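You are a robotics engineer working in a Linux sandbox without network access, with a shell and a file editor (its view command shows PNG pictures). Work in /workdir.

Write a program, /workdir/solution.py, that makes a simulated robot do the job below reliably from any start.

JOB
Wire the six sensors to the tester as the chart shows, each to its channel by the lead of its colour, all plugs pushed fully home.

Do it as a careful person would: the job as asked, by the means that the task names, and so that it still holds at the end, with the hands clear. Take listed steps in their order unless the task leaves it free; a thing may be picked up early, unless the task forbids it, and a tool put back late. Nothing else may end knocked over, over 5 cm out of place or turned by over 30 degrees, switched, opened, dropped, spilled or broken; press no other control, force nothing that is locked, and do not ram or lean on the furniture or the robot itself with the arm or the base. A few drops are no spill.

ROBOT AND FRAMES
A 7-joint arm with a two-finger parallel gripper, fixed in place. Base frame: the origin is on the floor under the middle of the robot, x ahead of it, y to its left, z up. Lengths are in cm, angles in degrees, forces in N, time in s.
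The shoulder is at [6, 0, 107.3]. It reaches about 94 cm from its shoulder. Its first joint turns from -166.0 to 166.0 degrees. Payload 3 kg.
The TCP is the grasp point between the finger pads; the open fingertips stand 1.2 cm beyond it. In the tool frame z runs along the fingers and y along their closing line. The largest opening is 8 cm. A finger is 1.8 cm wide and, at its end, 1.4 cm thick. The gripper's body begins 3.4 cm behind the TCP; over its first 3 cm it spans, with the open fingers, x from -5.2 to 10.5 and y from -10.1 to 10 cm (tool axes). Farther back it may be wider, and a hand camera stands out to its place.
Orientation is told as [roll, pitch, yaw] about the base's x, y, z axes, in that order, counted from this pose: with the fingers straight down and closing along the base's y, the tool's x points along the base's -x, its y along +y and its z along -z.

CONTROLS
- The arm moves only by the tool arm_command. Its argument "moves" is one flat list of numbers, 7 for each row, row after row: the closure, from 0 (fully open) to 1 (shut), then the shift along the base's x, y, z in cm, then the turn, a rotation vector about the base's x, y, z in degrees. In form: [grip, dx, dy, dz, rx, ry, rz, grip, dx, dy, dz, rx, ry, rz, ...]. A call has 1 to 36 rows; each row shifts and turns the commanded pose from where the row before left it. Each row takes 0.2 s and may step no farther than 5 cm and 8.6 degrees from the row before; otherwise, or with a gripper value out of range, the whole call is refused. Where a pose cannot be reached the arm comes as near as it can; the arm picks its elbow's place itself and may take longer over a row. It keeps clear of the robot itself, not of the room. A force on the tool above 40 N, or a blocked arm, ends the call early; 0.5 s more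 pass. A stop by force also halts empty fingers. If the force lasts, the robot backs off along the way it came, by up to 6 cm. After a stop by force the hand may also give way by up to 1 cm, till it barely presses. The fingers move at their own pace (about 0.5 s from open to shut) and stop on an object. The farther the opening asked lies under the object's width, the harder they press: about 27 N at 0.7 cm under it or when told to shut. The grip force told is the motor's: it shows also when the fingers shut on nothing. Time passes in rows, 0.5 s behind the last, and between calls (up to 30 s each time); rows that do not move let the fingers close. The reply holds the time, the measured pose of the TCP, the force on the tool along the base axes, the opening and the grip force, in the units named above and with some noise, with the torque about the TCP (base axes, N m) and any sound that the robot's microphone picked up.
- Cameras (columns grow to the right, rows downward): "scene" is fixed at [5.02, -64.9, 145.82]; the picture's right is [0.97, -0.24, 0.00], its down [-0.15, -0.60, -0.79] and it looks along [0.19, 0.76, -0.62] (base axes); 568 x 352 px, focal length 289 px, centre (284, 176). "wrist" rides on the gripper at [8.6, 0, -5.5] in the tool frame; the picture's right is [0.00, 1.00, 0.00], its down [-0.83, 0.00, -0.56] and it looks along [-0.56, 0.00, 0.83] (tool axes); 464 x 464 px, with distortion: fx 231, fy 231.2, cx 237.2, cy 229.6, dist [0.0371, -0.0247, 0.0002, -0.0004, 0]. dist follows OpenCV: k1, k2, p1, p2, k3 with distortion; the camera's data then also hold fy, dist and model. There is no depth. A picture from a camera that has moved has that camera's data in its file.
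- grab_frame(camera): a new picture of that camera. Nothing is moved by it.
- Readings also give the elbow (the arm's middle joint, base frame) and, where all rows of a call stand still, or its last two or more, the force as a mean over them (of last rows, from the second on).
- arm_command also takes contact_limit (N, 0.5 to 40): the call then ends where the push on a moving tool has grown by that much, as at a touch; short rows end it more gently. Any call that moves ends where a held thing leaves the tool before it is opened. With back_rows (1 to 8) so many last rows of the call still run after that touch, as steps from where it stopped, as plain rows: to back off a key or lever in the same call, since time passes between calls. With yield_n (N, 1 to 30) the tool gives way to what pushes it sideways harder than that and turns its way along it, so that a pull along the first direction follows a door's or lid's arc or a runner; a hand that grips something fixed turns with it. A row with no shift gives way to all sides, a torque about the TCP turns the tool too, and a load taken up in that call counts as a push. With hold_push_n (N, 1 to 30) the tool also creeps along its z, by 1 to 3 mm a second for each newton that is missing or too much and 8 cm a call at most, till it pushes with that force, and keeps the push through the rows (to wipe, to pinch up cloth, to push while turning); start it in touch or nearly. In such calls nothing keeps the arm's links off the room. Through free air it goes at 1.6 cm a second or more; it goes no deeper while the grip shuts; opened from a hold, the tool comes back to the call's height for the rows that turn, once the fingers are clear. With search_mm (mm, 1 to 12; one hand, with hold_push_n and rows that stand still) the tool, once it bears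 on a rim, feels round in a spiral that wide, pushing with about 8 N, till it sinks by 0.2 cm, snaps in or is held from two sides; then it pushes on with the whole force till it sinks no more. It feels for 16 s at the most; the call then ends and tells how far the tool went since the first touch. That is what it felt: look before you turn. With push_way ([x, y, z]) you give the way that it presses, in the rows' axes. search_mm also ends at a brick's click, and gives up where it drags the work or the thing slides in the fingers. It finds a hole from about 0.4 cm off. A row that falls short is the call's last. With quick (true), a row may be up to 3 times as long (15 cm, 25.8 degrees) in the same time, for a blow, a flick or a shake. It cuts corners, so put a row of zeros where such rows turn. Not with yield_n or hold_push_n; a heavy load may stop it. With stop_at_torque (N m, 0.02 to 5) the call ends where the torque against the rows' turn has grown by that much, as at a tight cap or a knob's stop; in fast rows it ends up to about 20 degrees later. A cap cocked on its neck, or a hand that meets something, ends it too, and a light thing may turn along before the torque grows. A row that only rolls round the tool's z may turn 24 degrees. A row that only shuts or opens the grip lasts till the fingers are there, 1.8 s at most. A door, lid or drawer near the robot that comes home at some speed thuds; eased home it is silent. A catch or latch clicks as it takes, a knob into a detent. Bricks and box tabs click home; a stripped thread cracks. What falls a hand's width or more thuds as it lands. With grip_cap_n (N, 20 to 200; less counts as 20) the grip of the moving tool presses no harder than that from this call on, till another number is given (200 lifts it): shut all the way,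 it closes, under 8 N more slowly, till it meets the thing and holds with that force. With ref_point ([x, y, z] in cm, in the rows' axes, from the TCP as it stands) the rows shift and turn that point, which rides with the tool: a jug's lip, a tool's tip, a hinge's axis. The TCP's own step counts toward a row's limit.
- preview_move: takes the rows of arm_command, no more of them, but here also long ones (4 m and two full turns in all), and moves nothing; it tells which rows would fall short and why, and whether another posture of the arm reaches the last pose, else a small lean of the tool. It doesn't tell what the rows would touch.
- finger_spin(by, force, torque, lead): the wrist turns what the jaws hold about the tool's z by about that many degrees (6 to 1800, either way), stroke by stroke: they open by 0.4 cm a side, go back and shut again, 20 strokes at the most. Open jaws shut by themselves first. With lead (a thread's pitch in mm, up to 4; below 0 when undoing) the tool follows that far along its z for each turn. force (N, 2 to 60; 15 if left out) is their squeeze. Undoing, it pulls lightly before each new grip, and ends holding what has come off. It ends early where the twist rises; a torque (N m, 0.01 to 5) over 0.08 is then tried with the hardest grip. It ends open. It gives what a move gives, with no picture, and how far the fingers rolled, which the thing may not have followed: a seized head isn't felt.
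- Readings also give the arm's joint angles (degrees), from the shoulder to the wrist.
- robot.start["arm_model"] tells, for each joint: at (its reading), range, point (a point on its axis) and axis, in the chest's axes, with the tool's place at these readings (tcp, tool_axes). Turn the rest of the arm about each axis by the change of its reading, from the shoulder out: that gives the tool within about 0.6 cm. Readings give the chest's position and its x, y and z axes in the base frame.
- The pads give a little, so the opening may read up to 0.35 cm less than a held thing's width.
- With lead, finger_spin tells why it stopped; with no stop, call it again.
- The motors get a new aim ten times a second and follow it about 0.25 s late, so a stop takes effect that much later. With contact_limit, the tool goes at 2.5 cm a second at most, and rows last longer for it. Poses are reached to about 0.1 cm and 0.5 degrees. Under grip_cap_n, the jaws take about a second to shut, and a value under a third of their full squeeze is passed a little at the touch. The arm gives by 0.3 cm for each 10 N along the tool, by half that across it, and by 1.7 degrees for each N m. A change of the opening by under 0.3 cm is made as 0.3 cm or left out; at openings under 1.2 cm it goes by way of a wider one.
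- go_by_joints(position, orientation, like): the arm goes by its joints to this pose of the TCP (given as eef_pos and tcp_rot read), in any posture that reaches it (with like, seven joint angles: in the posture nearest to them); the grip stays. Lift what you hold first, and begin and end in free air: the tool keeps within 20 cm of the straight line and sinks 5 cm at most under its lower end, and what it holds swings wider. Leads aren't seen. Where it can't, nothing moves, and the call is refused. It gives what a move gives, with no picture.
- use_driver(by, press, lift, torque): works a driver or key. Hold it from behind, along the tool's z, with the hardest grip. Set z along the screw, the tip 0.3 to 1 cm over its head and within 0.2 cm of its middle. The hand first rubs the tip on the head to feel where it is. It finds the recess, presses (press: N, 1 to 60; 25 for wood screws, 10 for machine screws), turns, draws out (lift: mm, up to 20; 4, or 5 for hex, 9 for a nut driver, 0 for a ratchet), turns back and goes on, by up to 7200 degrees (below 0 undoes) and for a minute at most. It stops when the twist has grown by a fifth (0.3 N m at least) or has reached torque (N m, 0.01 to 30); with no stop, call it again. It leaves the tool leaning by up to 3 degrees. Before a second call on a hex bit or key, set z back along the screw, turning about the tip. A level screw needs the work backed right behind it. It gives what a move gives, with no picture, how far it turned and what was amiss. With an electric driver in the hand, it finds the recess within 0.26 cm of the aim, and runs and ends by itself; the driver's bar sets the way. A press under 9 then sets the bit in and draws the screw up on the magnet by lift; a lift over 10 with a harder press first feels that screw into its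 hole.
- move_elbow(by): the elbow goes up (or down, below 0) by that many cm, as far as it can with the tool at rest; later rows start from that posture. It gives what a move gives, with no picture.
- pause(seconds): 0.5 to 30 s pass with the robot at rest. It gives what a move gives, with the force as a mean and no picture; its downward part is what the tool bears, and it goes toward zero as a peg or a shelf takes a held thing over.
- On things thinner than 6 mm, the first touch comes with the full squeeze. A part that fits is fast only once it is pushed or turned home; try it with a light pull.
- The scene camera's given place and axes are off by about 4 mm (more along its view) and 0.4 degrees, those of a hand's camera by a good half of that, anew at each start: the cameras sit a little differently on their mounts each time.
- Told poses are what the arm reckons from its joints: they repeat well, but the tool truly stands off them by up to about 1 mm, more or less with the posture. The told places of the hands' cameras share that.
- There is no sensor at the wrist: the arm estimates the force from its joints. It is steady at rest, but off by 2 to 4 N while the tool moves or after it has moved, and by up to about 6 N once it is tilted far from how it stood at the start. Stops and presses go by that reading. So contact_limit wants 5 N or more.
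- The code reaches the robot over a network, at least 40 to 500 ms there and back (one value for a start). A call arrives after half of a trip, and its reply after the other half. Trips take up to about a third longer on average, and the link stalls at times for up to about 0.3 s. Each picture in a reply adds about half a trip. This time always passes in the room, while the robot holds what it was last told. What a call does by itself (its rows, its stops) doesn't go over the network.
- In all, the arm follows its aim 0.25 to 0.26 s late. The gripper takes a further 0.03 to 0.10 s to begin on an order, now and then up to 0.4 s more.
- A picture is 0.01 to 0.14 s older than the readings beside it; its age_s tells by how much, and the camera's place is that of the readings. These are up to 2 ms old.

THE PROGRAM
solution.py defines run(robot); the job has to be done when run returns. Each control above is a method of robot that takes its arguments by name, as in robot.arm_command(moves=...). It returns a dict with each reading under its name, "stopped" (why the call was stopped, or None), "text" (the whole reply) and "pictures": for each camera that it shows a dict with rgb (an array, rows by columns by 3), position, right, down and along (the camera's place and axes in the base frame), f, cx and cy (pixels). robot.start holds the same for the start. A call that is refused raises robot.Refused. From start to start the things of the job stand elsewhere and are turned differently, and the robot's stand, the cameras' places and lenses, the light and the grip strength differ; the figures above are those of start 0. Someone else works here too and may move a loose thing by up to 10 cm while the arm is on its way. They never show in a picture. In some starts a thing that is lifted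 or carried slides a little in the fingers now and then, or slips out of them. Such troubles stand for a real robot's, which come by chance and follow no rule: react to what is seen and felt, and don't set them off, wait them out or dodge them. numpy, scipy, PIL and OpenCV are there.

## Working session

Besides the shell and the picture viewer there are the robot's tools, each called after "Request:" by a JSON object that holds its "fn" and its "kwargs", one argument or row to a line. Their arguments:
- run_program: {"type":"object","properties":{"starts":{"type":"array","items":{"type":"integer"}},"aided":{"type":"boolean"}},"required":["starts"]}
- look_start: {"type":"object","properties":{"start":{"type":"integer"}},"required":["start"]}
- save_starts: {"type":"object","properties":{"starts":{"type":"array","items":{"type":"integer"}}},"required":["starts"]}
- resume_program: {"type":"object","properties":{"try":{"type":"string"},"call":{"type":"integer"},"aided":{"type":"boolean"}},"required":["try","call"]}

Start 0 reads:
clock: 0.0
eef_pos: [36.3, 30.47, 108.74]
tcp_rot: [0.0, 0.0, 0.0]
wrist_force: [0.0, 0.0, 0.0]
ft_torque: [0.0, 0.0, 0.0]
finger_gap: 8.0
gripper_force: 0.1
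joint angles: [44.5, -21.2, 0.6, 138.5, 0.2, 62.7, 45.0]
elbow: [3.32, -2.61, 139.7]
chest position: [0.01, -0.01, 107.28]
chest axes: [[1.0, -0.0002, 0.0], [0.0002, 1.0, 0.0], [0.0, 0.0, 1.0]]
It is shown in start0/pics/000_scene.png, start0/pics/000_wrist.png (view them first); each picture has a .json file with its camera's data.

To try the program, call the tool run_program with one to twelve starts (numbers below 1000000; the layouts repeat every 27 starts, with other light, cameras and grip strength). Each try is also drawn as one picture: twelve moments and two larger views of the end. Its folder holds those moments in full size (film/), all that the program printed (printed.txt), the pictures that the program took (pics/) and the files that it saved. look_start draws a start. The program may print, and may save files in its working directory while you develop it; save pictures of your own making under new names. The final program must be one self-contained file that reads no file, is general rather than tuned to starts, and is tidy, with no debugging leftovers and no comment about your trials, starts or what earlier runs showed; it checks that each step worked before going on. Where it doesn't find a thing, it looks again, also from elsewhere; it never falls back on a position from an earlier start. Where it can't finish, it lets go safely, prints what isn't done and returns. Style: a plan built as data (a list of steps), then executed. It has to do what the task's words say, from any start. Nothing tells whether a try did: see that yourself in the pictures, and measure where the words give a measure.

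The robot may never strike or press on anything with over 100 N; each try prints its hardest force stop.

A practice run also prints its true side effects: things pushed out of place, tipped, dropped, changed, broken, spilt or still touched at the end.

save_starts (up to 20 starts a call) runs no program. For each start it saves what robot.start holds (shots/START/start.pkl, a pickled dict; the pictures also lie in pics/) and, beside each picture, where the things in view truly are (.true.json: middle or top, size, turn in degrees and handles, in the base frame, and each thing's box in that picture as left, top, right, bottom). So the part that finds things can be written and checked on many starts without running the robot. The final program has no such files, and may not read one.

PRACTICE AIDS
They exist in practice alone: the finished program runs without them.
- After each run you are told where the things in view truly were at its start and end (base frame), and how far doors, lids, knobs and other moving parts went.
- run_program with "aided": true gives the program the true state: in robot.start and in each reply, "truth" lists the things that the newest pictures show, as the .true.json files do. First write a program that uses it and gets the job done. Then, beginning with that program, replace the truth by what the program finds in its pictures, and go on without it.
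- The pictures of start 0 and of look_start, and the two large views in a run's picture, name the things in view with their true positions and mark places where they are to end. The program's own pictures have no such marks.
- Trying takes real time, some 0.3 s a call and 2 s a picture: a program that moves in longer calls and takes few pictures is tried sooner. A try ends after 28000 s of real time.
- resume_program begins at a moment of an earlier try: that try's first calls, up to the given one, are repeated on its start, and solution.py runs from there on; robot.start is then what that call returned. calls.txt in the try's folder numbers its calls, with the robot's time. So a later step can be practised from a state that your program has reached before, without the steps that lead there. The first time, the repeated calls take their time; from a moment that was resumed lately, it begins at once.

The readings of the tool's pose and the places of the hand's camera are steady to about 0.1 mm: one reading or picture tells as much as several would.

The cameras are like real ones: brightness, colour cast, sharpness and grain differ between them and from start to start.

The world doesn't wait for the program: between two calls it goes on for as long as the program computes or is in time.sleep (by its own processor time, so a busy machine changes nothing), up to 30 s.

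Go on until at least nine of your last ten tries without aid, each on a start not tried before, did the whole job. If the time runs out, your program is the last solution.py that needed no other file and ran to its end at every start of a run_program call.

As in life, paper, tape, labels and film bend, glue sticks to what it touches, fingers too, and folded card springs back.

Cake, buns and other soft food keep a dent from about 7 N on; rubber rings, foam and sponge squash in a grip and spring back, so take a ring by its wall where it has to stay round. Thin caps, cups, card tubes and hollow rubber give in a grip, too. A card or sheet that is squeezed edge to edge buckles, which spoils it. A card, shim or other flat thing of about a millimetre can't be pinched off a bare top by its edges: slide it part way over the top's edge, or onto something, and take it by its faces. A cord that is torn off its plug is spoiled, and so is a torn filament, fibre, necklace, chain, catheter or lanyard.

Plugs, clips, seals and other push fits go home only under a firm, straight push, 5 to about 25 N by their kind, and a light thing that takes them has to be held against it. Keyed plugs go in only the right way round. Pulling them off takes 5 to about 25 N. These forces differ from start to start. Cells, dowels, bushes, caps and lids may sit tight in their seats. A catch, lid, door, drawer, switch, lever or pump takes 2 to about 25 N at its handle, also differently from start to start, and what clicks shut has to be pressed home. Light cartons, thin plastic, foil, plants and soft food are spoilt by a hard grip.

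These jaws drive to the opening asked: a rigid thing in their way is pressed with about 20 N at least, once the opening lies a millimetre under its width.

```bash
cd /workdir; ls -laR . | head -50; cat start0/pics/*.json; nproc; free -g; python3 -c "import sys,cv2,scipy,numpy;print(sys.version,cv2.__version__,scipy.__version__,numpy.__version__)"
```

```text
.:
total 16
drwxr-xr-x  4 agent agent 4096 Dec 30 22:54 .
drwxr-xr-x 22 root  root  4096 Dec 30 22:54 ..
drwxr-xr-x  2 agent agent 4096 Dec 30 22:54 pics
drwxr-xr-x  3 agent agent 4096 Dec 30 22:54 start0

./pics:
total 8
drwxr-xr-x 2 agent agent 4096 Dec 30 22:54 .
drwxr-xr-x 4 agent agent 4096 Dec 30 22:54 ..

./start0:
total 12
drwxr-xr-x 3 agent agent 4096 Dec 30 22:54 .
drwxr-xr-x 4 agent agent 4096 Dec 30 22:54 ..
drwxr-xr-x 2 agent agent 4096 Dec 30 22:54 pics

./start0/pics:
total 608
drwxr-xr-x 2 agent agent   4096 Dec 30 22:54 .
drwxr-xr-x 3 agent agent   4096 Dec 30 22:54 ..
-rw-r--r-- 1 agent agent    194 Jan  1  1970 000_scene.json
-rw-r--r-- 1 agent agent 338944 Jan  1  1970 000_scene.png
-rw-r--r-- 1 agent agent    270 Jan  1  1970 000_wrist.json
-rw-r--r-- 1 agent agent 265698 Jan  1  1970 000_wrist.png
{"position": [5.02, -64.9, 145.82], "right": [0.9701, -0.2425, 0.0], "down": [-0.1499, -0.5996, -0.7861], "along": [0.1907, 0.7627, -0.618], "f": 289.3, "cx": 284.0, "cy": 176.0, "age_s": 0.072}{"position": [27.74, 30.29, 114.15], "right": [0.0009, 1.0, 0.0005], "down": [0.8271, -0.001, 0.562], "along": [0.562, -0.0001, -0.8271], "f": 231.0, "cx": 237.2, "cy": 229.6, "fy": 231.2, "dist": [0.0371, -0.0247, 0.0002, -0.0004, 0], "model": "radial", "age_s": 0.088}2
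               total        used        free      shared  buff/cache   available
Mem:               3           0           3           0           0           3
Swap:              0           0           0
3.13.15 (main, Aug  5 2026, 12:25:43) [GCC 15.3.0] 4.12.0 1.16.1 2.3.5
```

View /workdir/start0/pics/000_scene.png

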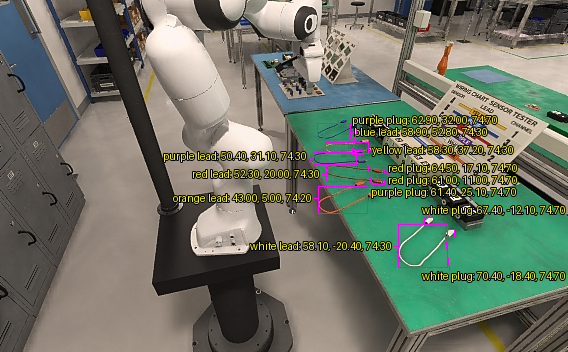

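View /workdir/start0/pics/000_wrist.png

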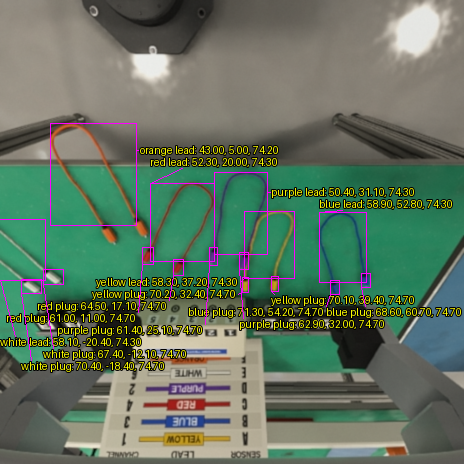

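Request:
{"fn": "save_starts", "kwargs": {
  "starts": [0,1,2,3,4,5,6,7,8,9,10,11,12,13,14,15,16,17,18,19]
}}

```text
shots/0: start.pkl, pics/000_scene.true.json, pics/000_wrist.true.json
shots/1: start.pkl, pics/000_scene.true.json, pics/000_wrist.true.json
shots/2: start.pkl, pics/000_scene.true.json, pics/000_wrist.true.json
shots/3: start.pkl, pics/000_scene.true.json, pics/000_wrist.true.json
shots/4: start.pkl, pics/000_scene.true.json, pics/000_wrist.true.json
shots/5: start.pkl, pics/000_scene.true.json, pics/000_wrist.true.json
shots/6: start.pkl, pics/000_scene.true.json, pics/000_wrist.true.json
shots/7: start.pkl, pics/000_scene.true.json, pics/000_wrist.true.json
shots/8: start.pkl, pics/000_scene.true.json, pics/000_wrist.true.json
shots/9: start.pkl, pics/000_scene.true.json, pics/000_wrist.true.json
shots/10: start.pkl, pics/000_scene.true.json, pics/000_wrist.true.json
shots/11: start.pkl, pics/000_scene.true.json, pics/000_wrist.true.json
shots/12: start.pkl, pics/000_scene.true.json, pics/000_wrist.true.json
shots/13: start.pkl, pics/000_scene.true.json, pics/000_wrist.true.json
shots/14: start.pkl, pics/000_scene.true.json, pics/000_wrist.true.json
shots/15: start.pkl, pics/000_scene.true.json, pics/000_wrist.true.json
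shots/16: start.pkl, pics/000_scene.true.json, pics/000_wrist.true.json
shots/17: start.pkl, pics/000_scene.true.json, pics/000_wrist.true.json
shots/18: start.pkl, pics/000_scene.true.json, pics/000_wrist.true.json
shots/19: start.pkl, pics/000_scene.true.json, pics/000_wrist.true.json
```

Request:
{"fn": "look_start", "kwargs": {
  "start": 1
}}

```text
clock: 0.0
eef_pos: [45.76, 18.65, 104.74]
tcp_rot: [0.0, -0.1, 0.0]
wrist_force: [0.0, 0.0, 0.0]
ft_torque: [0.0, 0.0, 0.0]
finger_gap: 8.0
gripper_force: 0.0
joint angles: [24.7, -17.1, 0.5, 140.9, 0.1, 56.1, 25.0]
elbow: [4.69, -0.5, 139.89]
chest position: [0.02, 0.0, 107.32]
chest axes: [[1.0, -0.0002, 0.0], [0.0002, 1.0, 0.0], [0.0, 0.0, 1.0]]
pictures: runs/002_start1/pics/000_scene.png, runs/002_start1/pics/000_wrist.png
```

```bash
cd /workdir; ls -R shots/0 runs; python3 -c "
import json
for c in ['scene','wrist']:
    d=json.load(open(f'shots/0/pics/000_{c}.true.json'))
    print(c,type(d))
    for x in (d if isinstance(d,list) else d.items()): print(x)
import pickle
s=pickle.load(open('shots/0/start.pkl','rb'))
for k,v in s.items():
    if k!='pictures': print(k,v)
print({k:{a:(b if a!='rgb' else b.shape) for a,b in v.items()} for k,v in s['pictures'].items()})
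"
```

```text
runs:
002_start1

runs/002_start1:
pics

runs/002_start1/pics:
000_scene.json
000_scene.png
000_wrist.json
000_wrist.png

shots/0:
pics
start.pkl

shots/0/pics:
000_scene.json
000_scene.png
000_scene.true.json
000_wrist.json
000_wrist.png
000_wrist.true.json
scene <class 'dict'>
('time_s', 0.0)
('things', [{'name': 'yellow lead', 'centre': [58.3, 37.2, 74.3], 'corners': [[67.8, 39.4, 74.7], [51.3, 41.0, 74.2], [51.2, 35.9, 74.2], [67.9, 32.4, 74.7]], 'top_z': 74.7, 'box': [325, 142, 368, 153]}, {'name': 'yellow plug', 'centre': [70.1, 39.4, 74.7], 'size': [1.4, 1.4, 5.0], 'yaw': -89.0, 'tilt': 90, 'foot_top_z': [74.0, 75.4]}, {'name': 'yellow plug', 'centre': [70.2, 32.4, 74.7], 'size': [1.4, 1.4, 5.0], 'yaw': -89.0, 'tilt': 90, 'foot_top_z': [74.0, 75.4]}, {'name': 'blue lead', 'centre': [58.9, 52.8, 74.3], 'corners': [[69.2, 53.3, 74.7], [66.5, 59.8, 74.7], [51.0, 51.8, 74.2], [52.8, 48.2, 74.2]], 'top_z': 74.7, 'box': [317, 123, 350, 139]}, {'name': 'blue plug', 'centre': [68.6, 60.7, 74.7], 'size': [1.4, 1.4, 5.0], 'yaw': -67.0, 'tilt': 90, 'foot_top_z': [74.0, 75.4]}, {'name': 'blue plug', 'centre': [71.3, 54.2, 74.7], 'size': [1.4, 1.4, 5.0], 'yaw': -67.0, 'tilt': 90, 'foot_top_z': [74.0, 75.4]}, {'name': 'red lead', 'centre': [52.3, 20.0, 74.3], 'corners': [[62.5, 18.2, 74.7], [47.1, 25.7, 74.2], [44.6, 21.8, 74.2], [59.0, 12.1, 74.7]], 'top_z': 74.7, 'box': [326, 165, 371, 181]}, {'name': 'red plug', 'centre': [64.5, 17.1, 74.7], 'size': [1.4, 1.4, 5.0], 'yaw': -119.0, 'tilt': 90, 'foot_top_z': [74.0, 75.4], 'box': [371, 169, 384, 173]}, {'name': 'red plug', 'centre': [61.0, 11.0, 74.7], 'size': [1.4, 1.4, 5.0], 'yaw': -119.0, 'tilt': 90, 'foot_top_z': [74.0, 75.4], 'box': [371, 179, 384, 184]}, {'name': 'purple lead', 'centre': [50.4, 31.1, 74.3],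 'corners': [[60.6, 32.5, 74.7], [44.2, 35.4, 74.2], [43.1, 30.0, 74.2], [59.1, 25.6, 74.7]], 'top_z': 74.7, 'box': [313, 152, 356, 164]}, {'name': 'purple plug', 'centre': [62.9, 32.0, 74.7], 'size': [1.4, 1.4, 5.0], 'yaw': -102.0, 'tilt': 90, 'foot_top_z': [74.0, 75.4], 'box': [352, 150, 363, 154]}, {'name': 'purple plug', 'centre': [61.4, 25.1, 74.7], 'size': [1.4, 1.4, 5.0], 'yaw': -102.0, 'tilt': 90, 'foot_top_z': [74.0, 75.4], 'box': [356, 159, 367, 163]}, {'name': 'white lead', 'centre': [58.1, -20.4, 74.3], 'corners': [[68.3, -19.4, 74.7], [65.3, -13.1, 74.7], [50.8, -21.4, 74.2], [52.5, -25.9, 74.2]], 'top_z': 74.7, 'box': [398, 224, 447, 267]}, {'name': 'white plug', 'centre': [67.4, -12.1, 74.7], 'size': [1.4, 1.4, 5.0], 'yaw': -65.0, 'tilt': 90, 'foot_top_z': [74.0, 75.4], 'box': [424, 217, 433, 225]}, {'name': 'white plug', 'centre': [70.4, -18.4, 74.7], 'size': [1.4, 1.4, 5.0], 'yaw': -64.0, 'tilt': 90, 'foot_top_z': [74.0, 75.4], 'box': [445, 229, 454, 237]}, {'name': 'orange lead', 'centre': [43.0, 5.0, 74.2], 'corners': [[53.2, 3.9, 74.7], [51.5, 10.7, 74.7], [35.5, 6.1, 73.8], [36.9, 0.7, 73.9]], 'top_z': 74.7, 'box': [318, 186, 367, 213]}])
wrist <class 'dict'>
('time_s', 0.0)
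('things', [{'name': 'yellow lead', 'centre': [58.3, 37.2, 74.3], 'corners': [[67.8, 39.4, 74.7], [51.3, 41.0, 74.2], [51.2, 35.9, 74.2], [67.9, 32.4, 74.7]], 'top_z': 74.7, 'box': [244, 211, 294, 278]}, {'name': 'yellow plug', 'centre': [70.1, 39.4, 74.7], 'size': [1.4, 1.4, 5.0], 'yaw': -89.0, 'tilt': 90, 'foot_top_z': [74.0, 75.4], 'box': [271, 276, 278, 291]}, {'name': 'yellow plug', 'centre': [70.2, 32.4, 74.7], 'size': [1.4, 1.4, 5.0], 'yaw': -89.0, 'tilt': 90, 'foot_top_z': [74.0, 75.4], 'box': [242, 277, 248, 292]}, {'name': 'blue lead', 'centre': [58.9, 52.8, 74.3], 'corners': [[69.2, 53.3, 74.7], [66.5, 59.8, 74.7], [51.0, 51.8, 74.2], [52.8, 48.2, 74.2]], 'top_z': 74.7, 'box': [319, 212, 366, 282]}, {'name': 'blue plug', 'centre': [68.6, 60.7, 74.7], 'size': [1.4, 1.4, 5.0], 'yaw': -67.0, 'tilt': 90, 'foot_top_z': [74.0, 75.4], 'box': [361, 273, 370, 287]}, {'name': 'blue plug', 'centre': [71.3, 54.2, 74.7], 'size': [1.4, 1.4, 5.0], 'yaw': -67.0, 'tilt': 90, 'foot_top_z': [74.0, 75.4], 'box': [330, 280, 339, 294]}, {'name': 'red lead', 'centre': [52.3, 20.0, 74.3], 'corners': [[62.5, 18.2, 74.7], [47.1, 25.7, 74.2], [44.6, 21.8, 74.2], [59.0, 12.1, 74.7]], 'top_z': 74.7, 'box': [150, 183, 214, 261]}, {'name': 'red plug', 'centre': [64.5, 17.1, 74.7], 'size': [1.4, 1.4, 5.0], 'yaw': -119.0, 'tilt': 90, 'foot_top_z': [74.0, 75.4], 'box': [173, 259, 183, 275]}, {'name': 'red plug', 'centre': [61.0, 11.0, 74.7], 'size': [1.4, 1.4, 5.0], 'yaw': -119.0, 'tilt': 90, 'foot_top_z': [74.0, 75.4], 'box': [142, 247, 153, 264]}, {'name': 'purple lead', 'centre': [50.4, 31.1, 74.3], 'corners': [[60.6, 32.5, 74.7], [44.2, 35.4, 74.2], [43.1, 30.0, 74.2], [59.1, 25.6, 74.7]], 'top_z': 74.7, 'box': [214, 172, 267, 254]}, {'name': 'purple plug', 'centre': [62.9, 32.0, 74.7], 'size':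 [1.4, 1.4, 5.0], 'yaw': -102.0, 'tilt': 90, 'foot_top_z': [74.0, 75.4], 'box': [239, 252, 248, 269]}, {'name': 'purple plug', 'centre': [61.4, 25.1, 74.7], 'size': [1.4, 1.4, 5.0], 'yaw': -102.0, 'tilt': 90, 'foot_top_z': [74.0, 75.4], 'box': [209, 247, 217, 265]}, {'name': 'white lead', 'centre': [58.1, -20.4, 74.3], 'corners': [[68.3, -19.4, 74.7], [65.3, -13.1, 74.7], [50.8, -21.4, 74.2], [52.5, -25.9, 74.2]], 'top_z': 74.7, 'box': [-15, 219, 45, 280]}, {'name': 'white plug', 'centre': [67.4, -12.1, 74.7], 'size': [1.4, 1.4, 5.0], 'yaw': -65.0, 'tilt': 90, 'foot_top_z': [74.0, 75.4], 'box': [43, 269, 63, 284]}, {'name': 'white plug', 'centre': [70.4, -18.4, 74.7], 'size': [1.4, 1.4, 5.0], 'yaw': -64.0, 'tilt': 90, 'foot_top_z': [74.0, 75.4], 'box': [21, 279, 41, 293]}, {'name': 'orange lead', 'centre': [43.0, 5.0, 74.2], 'corners': [[53.2, 3.9, 74.7], [51.5, 10.7, 74.7], [35.5, 6.1, 73.8], [36.9, 0.7, 73.9]], 'top_z': 74.7, 'box': [50, 123, 136, 225]}])
stopped None
text clock: 0.0
eef_pos: [36.3, 30.47, 108.74]
tcp_rot: [0.0, 0.0, 0.0]
wrist_force: [0.0, 0.0, 0.0]
ft_torque: [0.0, 0.0, 0.0]
finger_gap: 8.0
gripper_force: 0.1
joint angles: [44.5, -21.2, 0.6, 138.5, 0.2, 62.7, 45.0]
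elbow: [3.32, -2.61, 139.7]
chest position: [0.01, -0.01, 107.28]
chest axes: [[1.0, -0.0002, 0.0], [0.0002, 1.0, 0.0], [0.0, 0.0, 1.0]]
clock 0.0
eef_pos [36.3, 30.47, 108.74]
tcp_rot [0.0, 0.0, 0.0]
wrist_force [0.0, 0.0, 0.0]
ft_torque [0.0, 0.0, 0.0]
finger_gap 8.0
gripper_force 0.1
joint angles [44.5, -21.2, 0.6, 138.5, 0.2, 62.7, 45.0]
elbow [3.32, -2.61, 139.7]
chest position [0.01, -0.01, 107.28]
chest axes [[1.0, -0.0002, 0.0], [0.0002, 1.0, 0.0], [0.0, 0.0, 1.0]]
arm_model {'at': [44.53, -21.18, 0.57, 138.51, 0.24, 62.69, 44.97], 'range': [[-164.0, 164.0], [-99.0, 99.0], [-164.0, 164.0], [6.0, 174.0], [-164.0, 164.0], [-33.0, 179.0], [-209.0, 119.0]], 'point': [[6.0, 0.0, 0.0], [6.0, 0.0, 0.0], [-2.14, -8.01, 29.46], [3.29, -2.56, 32.45], [30.09, 24.25, 22.15], [30.09, 24.25, 22.15], [36.31, 30.46, 11.45]], 'axis': [[0.0, 0.0, 1.0], [-0.7013, 0.7129, 0.0], [-0.2576, -0.2534, 0.9324], [-0.7078, 0.7064, -0.0036], [0.6287, 0.6277, -0.459], [-0.7065, 0.7077, 0.0002], [-0.0003, -0.0001, -1.0]], 'slides': [False, False, False, False, False, False, False], 'tcp': [36.31, 30.46, 1.45], 'tool_axes': [[-1.0, 0.0004, 0.0003], [0.0004, 1.0, -0.0001], [-0.0003, -0.0001, -1.0]]}
{'scene': {'position': array([  5.02, -64.9 , 145.82]), 'right': array([ 0.9701, -0.2425,  0.    ]), 'down': array([-0.1499, -0.5996, -0.7861]), 'along': array([ 0.1907,  0.7627, -0.618 ]), 'f': 289.3, 'cx': 284.0, 'cy': 176.0, 'age_s': 0.072, 'rgb': (352, 568, 3)}, 'wrist': {'position': array([ 27.74,  30.29, 114.15]), 'right': array([9.e-04, 1.e+00, 5.e-04]), 'down': array([ 0.8271, -0.001 ,  0.562 ]), 'along': array([ 5.620e-01, -1.000e-04, -8.271e-01]), 'f': 231.0, 'cx': 237.2, 'cy': 229.6, 'fy': 231.2, 'dist': array([ 0.0371, -0.0247,  0.0002, -0.0004,  0.    ]), 'model': 'radial', 'age_s': 0.088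, 'rgb': (464, 464, 3)}}
```

View /workdir/runs/002_start1/pics/000_scene.png

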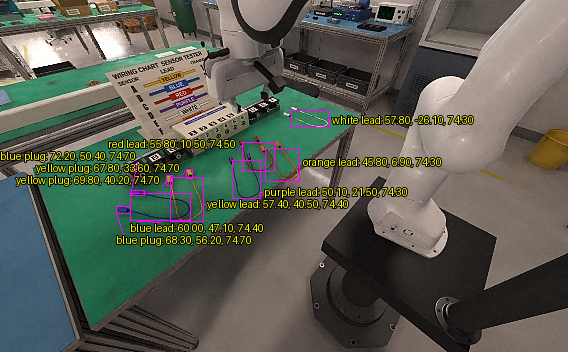

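View /workdir/runs/002_start1/pics/000_wrist.png

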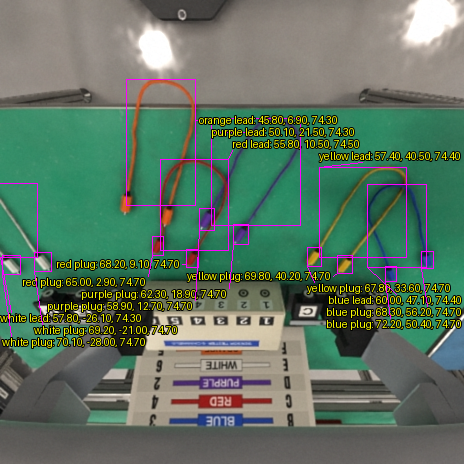

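```bash
cd /workdir; mkdir -p v; python3 -c "
import pickle,cv2,numpy as np
for n,rng in enumerate([range(0,6),range(6,12),range(12,18)]):
    ims=[]
    for i in rng:
        s=pickle.load(open(f'shots/{i}/start.pkl','rb'))
        im=s['pictures']['wrist']['rgb'][:,:,::-1]
        im=cv2.resize(im[::-1,::-1].copy(),(640,640),interpolation=cv2.INTER_CUBIC)
        cv2.putText(im,str(i),(10,630),0,1,(0,0,255),2)
        ims.append(im)
    cv2.imwrite(f'v/w{n}.png',np.vstack([np.hstack(ims[:3]),np.hstack(ims[3:])]))
    ims=[]
    for i in rng:
        s=pickle.load(open(f'shots/{i}/start.pkl','rb'))
        im=s['pictures']['scene']['rgb'][:,:,::-1]
        im=cv2.resize(im,(852,528),interpolation=cv2.INTER_CUBIC)
        ims.append(im)
    cv2.imwrite(f'v/s{n}.png',np.vstack([np.hstack(ims[:2]),np.hstack(ims[2:4]),np.hstack(ims[4:])]))
for i in range(20):
    s=pickle.load(open(f'shots/{i}/start.pkl','rb'))
    p=s['pictures']
    print(i,s['eef_pos'],s['tcp_rot'],s['chest position'],p['scene']['position'],p['scene']['f'],p['scene']['rgb'].shape,p['wrist']['rgb'].shape,p['wrist']['f'],p['wrist']['position']-s['eef_pos'],p['wrist']['along'])
"
```

```text
0 [36.3, 30.47, 108.74] [0.0, 0.0, 0.0] [0.01, -0.01, 107.28] [  5.02 -64.9  145.82] 289.3 (352, 568, 3) (464, 464, 3) 231.0 [-8.56 -0.18  5.41] [ 5.620e-01 -1.000e-04 -8.271e-01]
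1 [45.76, 18.65, 104.74] [0.0, -0.1, 0.0] [0.02, 0.0, 107.32] [  5.06  49.93 129.82] 211.5 (352, 568, 3) (464, 464, 3) 231.0 [-8.41  0.08  5.41] [ 0.5638  0.0012 -0.8259]
2 [41.46, -3.56, 106.49] [0.0, 0.0, 0.0] [0.0, -0.01, 107.3] [  4.97 -64.93 145.81] 218.0 (352, 568, 3) (464, 464, 3) 231.0 [-8.52  0.08  5.4 ] [ 5.612e-01  1.000e-04 -8.277e-01]
3 [54.68, 6.17, 105.78] [0.0, 0.1, 0.1] [-0.02, -0.01, 107.31] [ 39.94 -64.92 145.83] 234.4 (352, 568, 3) (464, 464, 3) 231.0 [-8.4   0.02  5.44] [ 5.612e-01 -3.000e-04 -8.278e-01]
4 [46.76, 19.48, 107.95] [0.0, 0.0, 0.1] [0.01, -0.01, 107.32] [ 22.    64.95 145.79] 216.2 (352, 568, 3) (464, 464, 3) 231.0 [-8.51 -0.15  5.41] [ 0.5618  0.0014 -0.8273]
5 [38.24, 10.43, 111.76] [0.0, 0.0, 0.0] [-0.0, -0.01, 107.29] [ 39.95 -49.91 129.84] 263.3 (352, 568, 3) (464, 464, 3) 231.0 [-8.63 -0.12  5.42] [ 5.628e-01 -4.000e-04 -8.265e-01]
6 [38.61, 40.5, 105.37] [-0.1, 0.1, 0.0] [-0.01, -0.01, 107.31] [  5.04  49.97 129.79] 188.7 (352, 568, 3) (464, 464, 3) 231.0 [-8.45 -0.07  5.45] [ 0.5625 -0.0011 -0.8268]
7 [38.73, 36.28, 108.77] [0.0, 0.0, 0.0] [-0.01, -0.01, 107.3] [  5.04  49.98 129.79] 188.7 (352, 568, 3) (464, 464, 3) 231.0 [-8.7   0.11  5.4 ] [ 5.622e-01 -6.000e-04 -8.270e-01]
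8 [4.55, 45.64, 104.02] [0.0, 0.0, 0.0] [-0.02, 0.01, 107.32] [ 22.01 -49.9  145.84] 269.7 (352, 568, 3) (464, 464, 3) 231.0 [-8.58 -0.11  5.43] [ 5.616e-01 -4.000e-04 -8.274e-01]
9 [2.48, 43.82, 101.78] [0.0, 0.0, 0.1] [-0.02, 0.02, 107.29] [  5.    64.94 129.8 ] 192.4 (352, 568, 3) (464, 464, 3) 231.0 [-8.71 -0.02  5.4 ] [ 5.617e-01  5.000e-04 -8.273e-01]
10 [2.05, 44.06, 108.56] [0.1, 0.0, 0.0] [0.02, 0.0, 107.29] [ 21.98  64.98 145.79] 212.5 (352, 568, 3) (464, 464, 3) 231.0 [-8.45  0.09  5.4 ] [ 0.5629  0.001  -0.8265]
11 [35.43, 33.16, 105.54] [0.0, 0.0, 0.0] [-0.0, -0.01, 107.29] [ 40.06 -64.91 145.84] 262.9 (352, 568, 3) (464, 464, 3) 231.0 [-8.49 -0.12  5.4 ] [ 0.5632  0.     -0.8263]
12 [39.41, 11.7, 102.54] [0.2, -0.1, 0.0] [0.0, 0.02, 107.31] [  5.03  49.95 145.8 ] 211.8 (352, 568, 3) (464, 464, 3) 231.0 [-8.58 -0.18  5.39] [ 0.5627  0.0021 -0.8266]
13 [39.52, 11.16, 110.65] [0.0, 0.0, 0.1] [-0.02, 0.01, 107.3] [ 22.05  64.95 145.8 ] 225.3 (352, 568, 3) (464, 464, 3) 231.0 [-8.56 -0.11  5.43] [ 0.5618  0.0026 -0.8273]
14 [39.38, 1.92, 110.28] [0.0, 0.1, 0.0] [0.01, 0.01, 107.29] [  5.05  64.95 145.81] 223.3 (352, 568, 3) (464, 464, 3) 231.0 [-8.55 -0.15  5.46] [ 5.614e-01  4.000e-04 -8.276e-01]
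15 [0.5, 46.44, 103.2] [0.1, 0.0, 0.0] [-0.0, -0.01, 107.3] [ 39.96  64.96 145.8 ] 251.4 (352, 568, 3) (464, 464, 3) 231.0 [-8.69  0.04  5.42] [ 0.5617  0.0017 -0.8274]
16 [-0.63, 40.98, 112.47] [0.1, 0.0, 0.0] [-0.01, -0.0, 107.3] [ 39.96  49.97 145.79] 210.8 (352, 568, 3) (464, 464, 3) 231.0 [-8.7  -0.14  5.4 ] [ 0.5627  0.0018 -0.8267]
17 [42.74, 11.04, 109.53] [-0.1, 0.0, 0.1] [0.0, -0.01, 107.3] [  5.03  65.   129.79] 188.7 (352, 568, 3) (464, 464, 3) 231.0 [-8.53 -0.14  5.39] [ 5.607e-01 -7.000e-04 -8.281e-01]
18 [-0.8, 46.47, 102.85] [0.0, 0.0, 0.1] [-0.0, 0.01, 107.29] [  5.02  64.96 129.79] 232.7 (352, 568, 3) (464, 464, 3) 231.0 [-8.63 -0.11  5.41] [ 0.5633  0.0015 -0.8263]
19 [44.12, 9.18, 110.92] [0.0, 0.0, 0.0] [-0.01, 0.01, 107.3] [ 39.99  49.95 145.79] 204.8 (352, 568, 3) (464, 464, 3) 231.0 [-8.63 -0.11  5.43] [ 0.562  -0.0009 -0.8272]
```

View /workdir/v/w0.png

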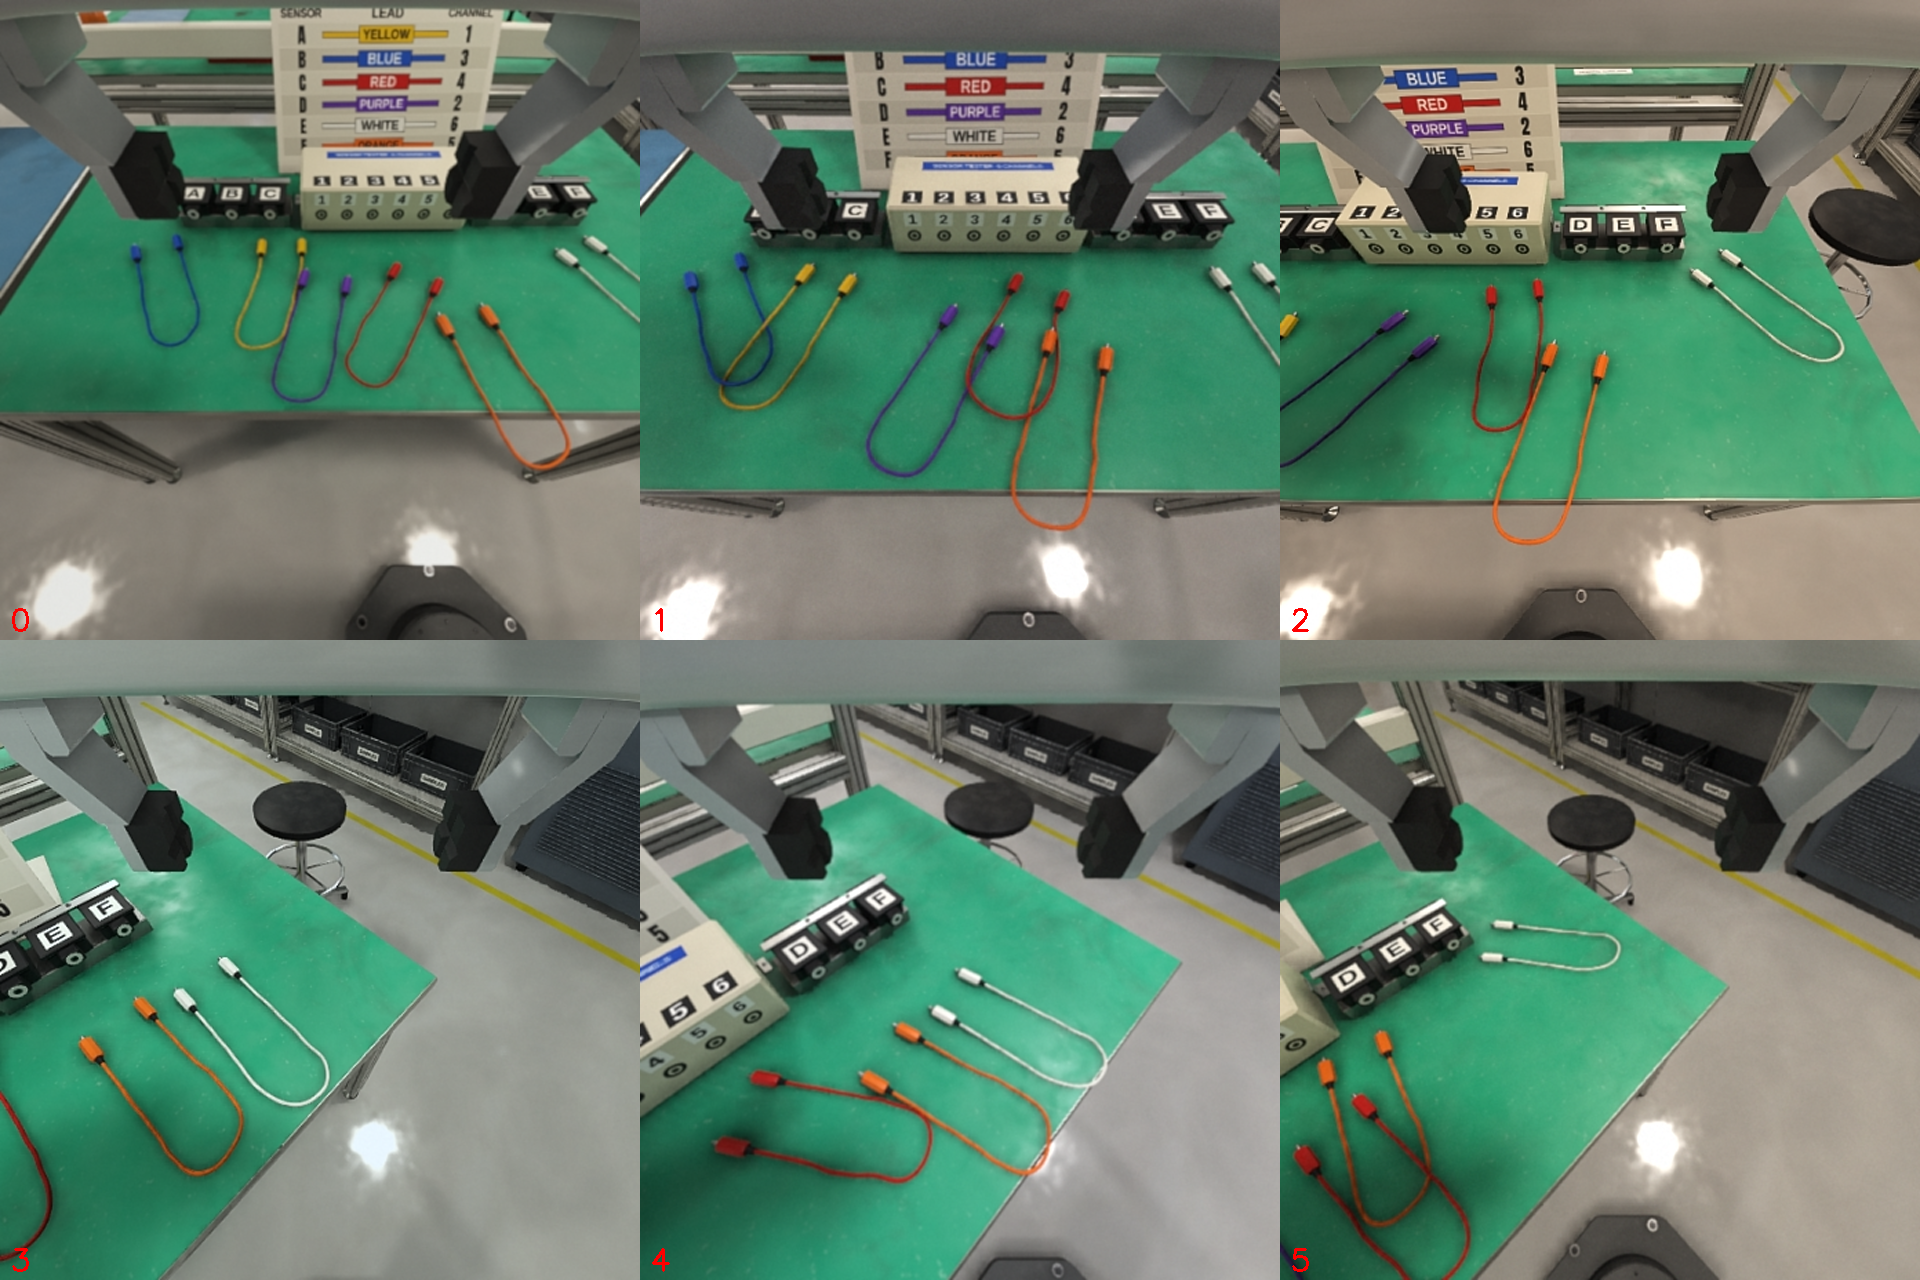

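View /workdir/v/s0.png

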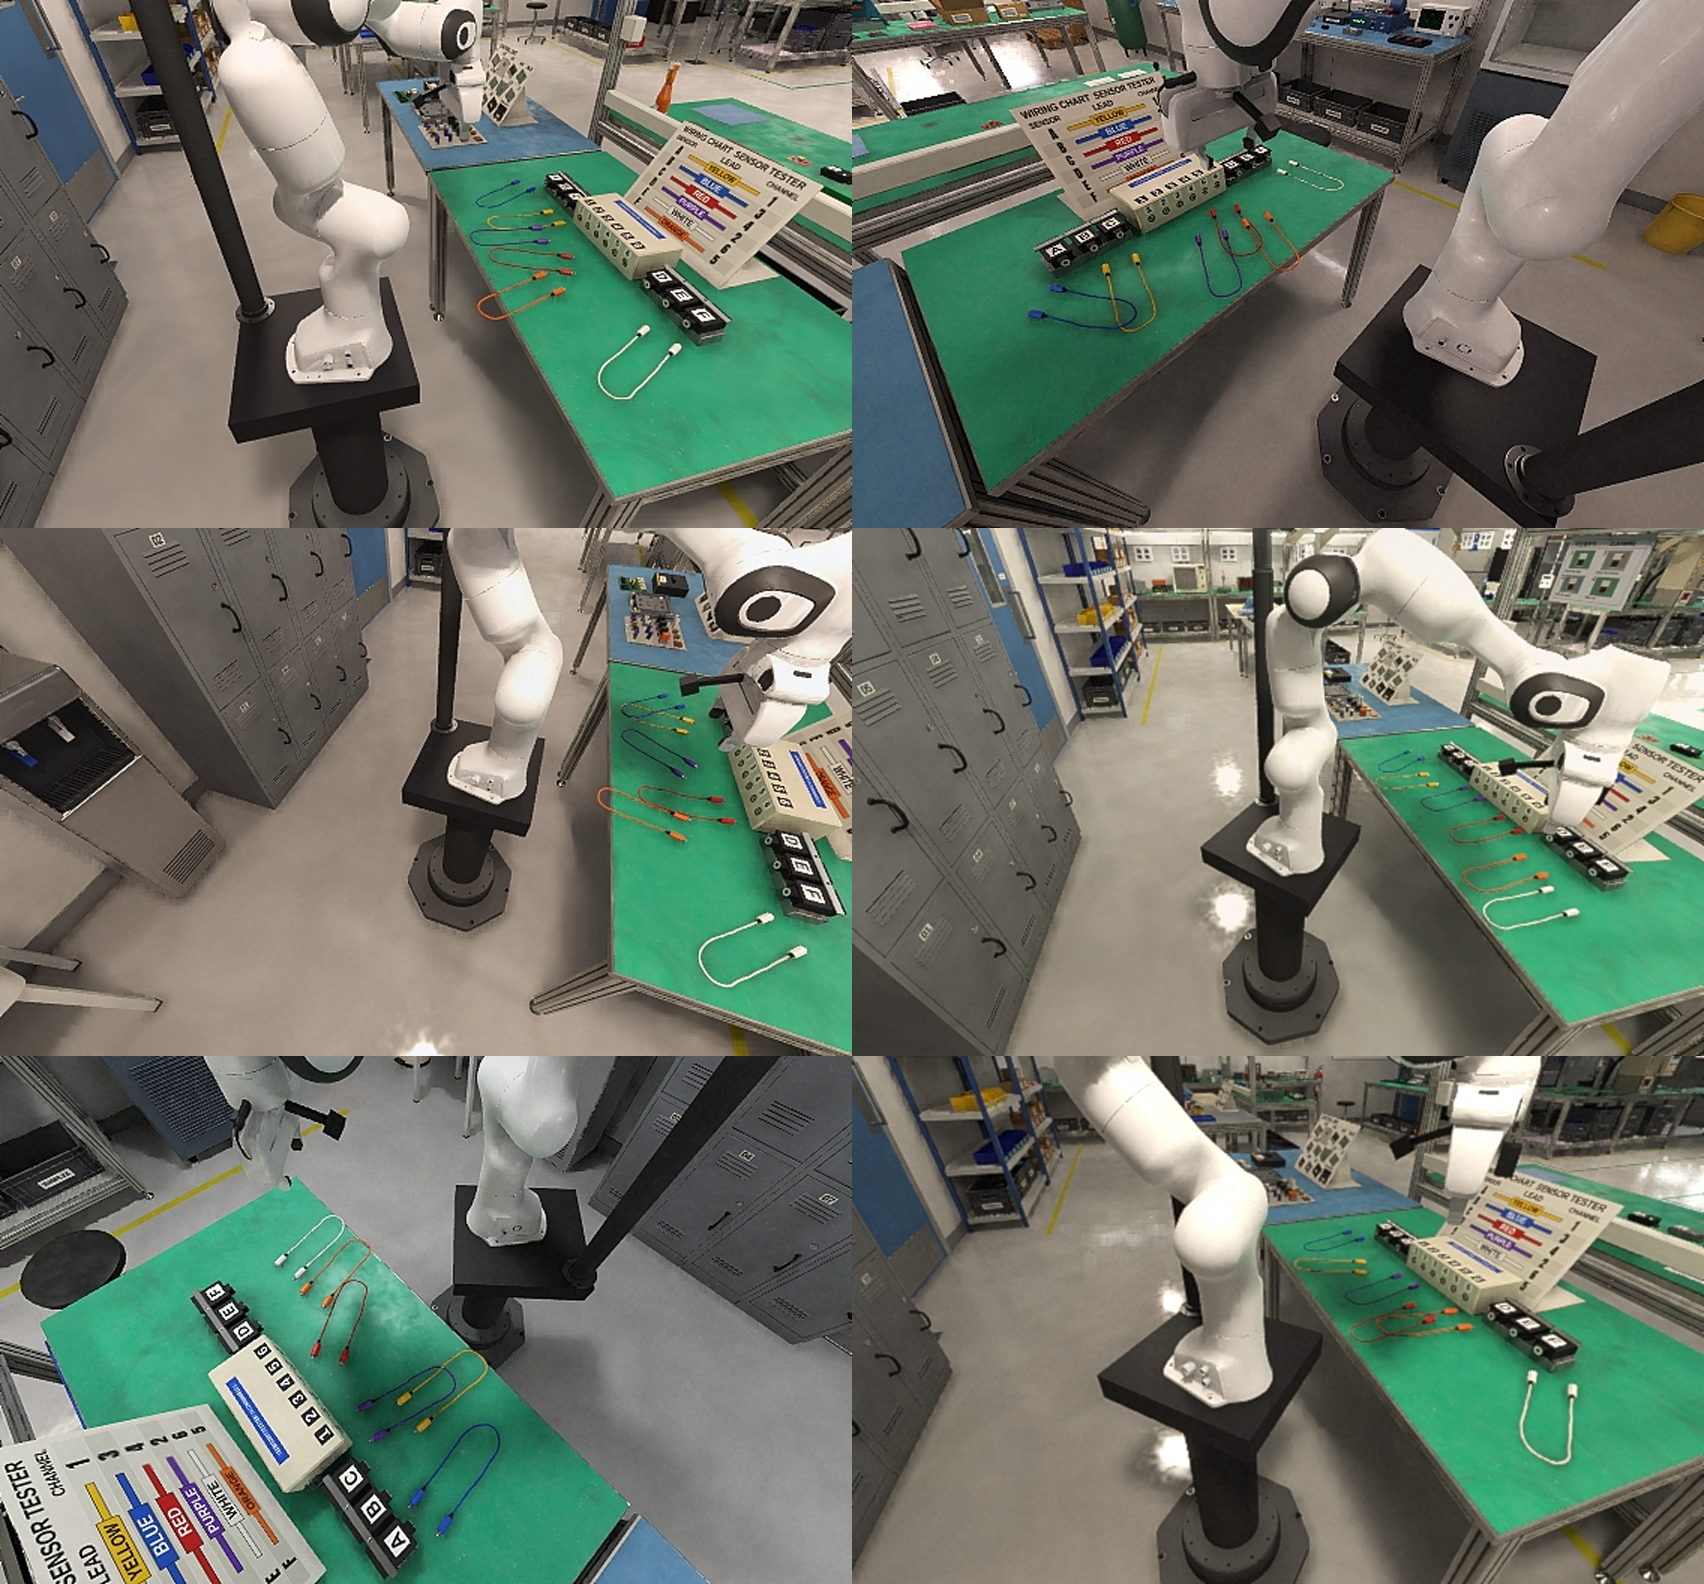

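Request:
{"fn": "save_starts", "kwargs": {
  "starts": [20,21,22,23,24,25,26]
}}

```text
shots/20: start.pkl, pics/000_scene.true.json, pics/000_wrist.true.json
shots/21: start.pkl, pics/000_scene.true.json, pics/000_wrist.true.json
shots/22: start.pkl, pics/000_scene.true.json, pics/000_wrist.true.json
shots/23: start.pkl, pics/000_scene.true.json, pics/000_wrist.true.json
shots/24: start.pkl, pics/000_scene.true.json, pics/000_wrist.true.json
shots/25: start.pkl, pics/000_scene.true.json, pics/000_wrist.true.json
shots/26: start.pkl, pics/000_scene.true.json, pics/000_wrist.true.json
```

```bash
cd /workdir; python3 -c "
import pickle,cv2,numpy as np
for n,rng in enumerate([range(6,15),range(15,24),range(18,27)]):
    ims=[]
    for i in rng:
        s=pickle.load(open(f'shots/{i}/start.pkl','rb'))
        im=s['pictures']['scene']['rgb'][:,:,::-1].copy()
        cv2.putText(im,str(i),(10,340),0,1,(0,0,255),2)
        ims.append(im)
    cv2.imwrite(f'v/s{n+1}.png',np.vstack([np.hstack(ims[:3]),np.hstack(ims[3:6]),np.hstack(ims[6:])]))
"
```

```text
(no output)
```

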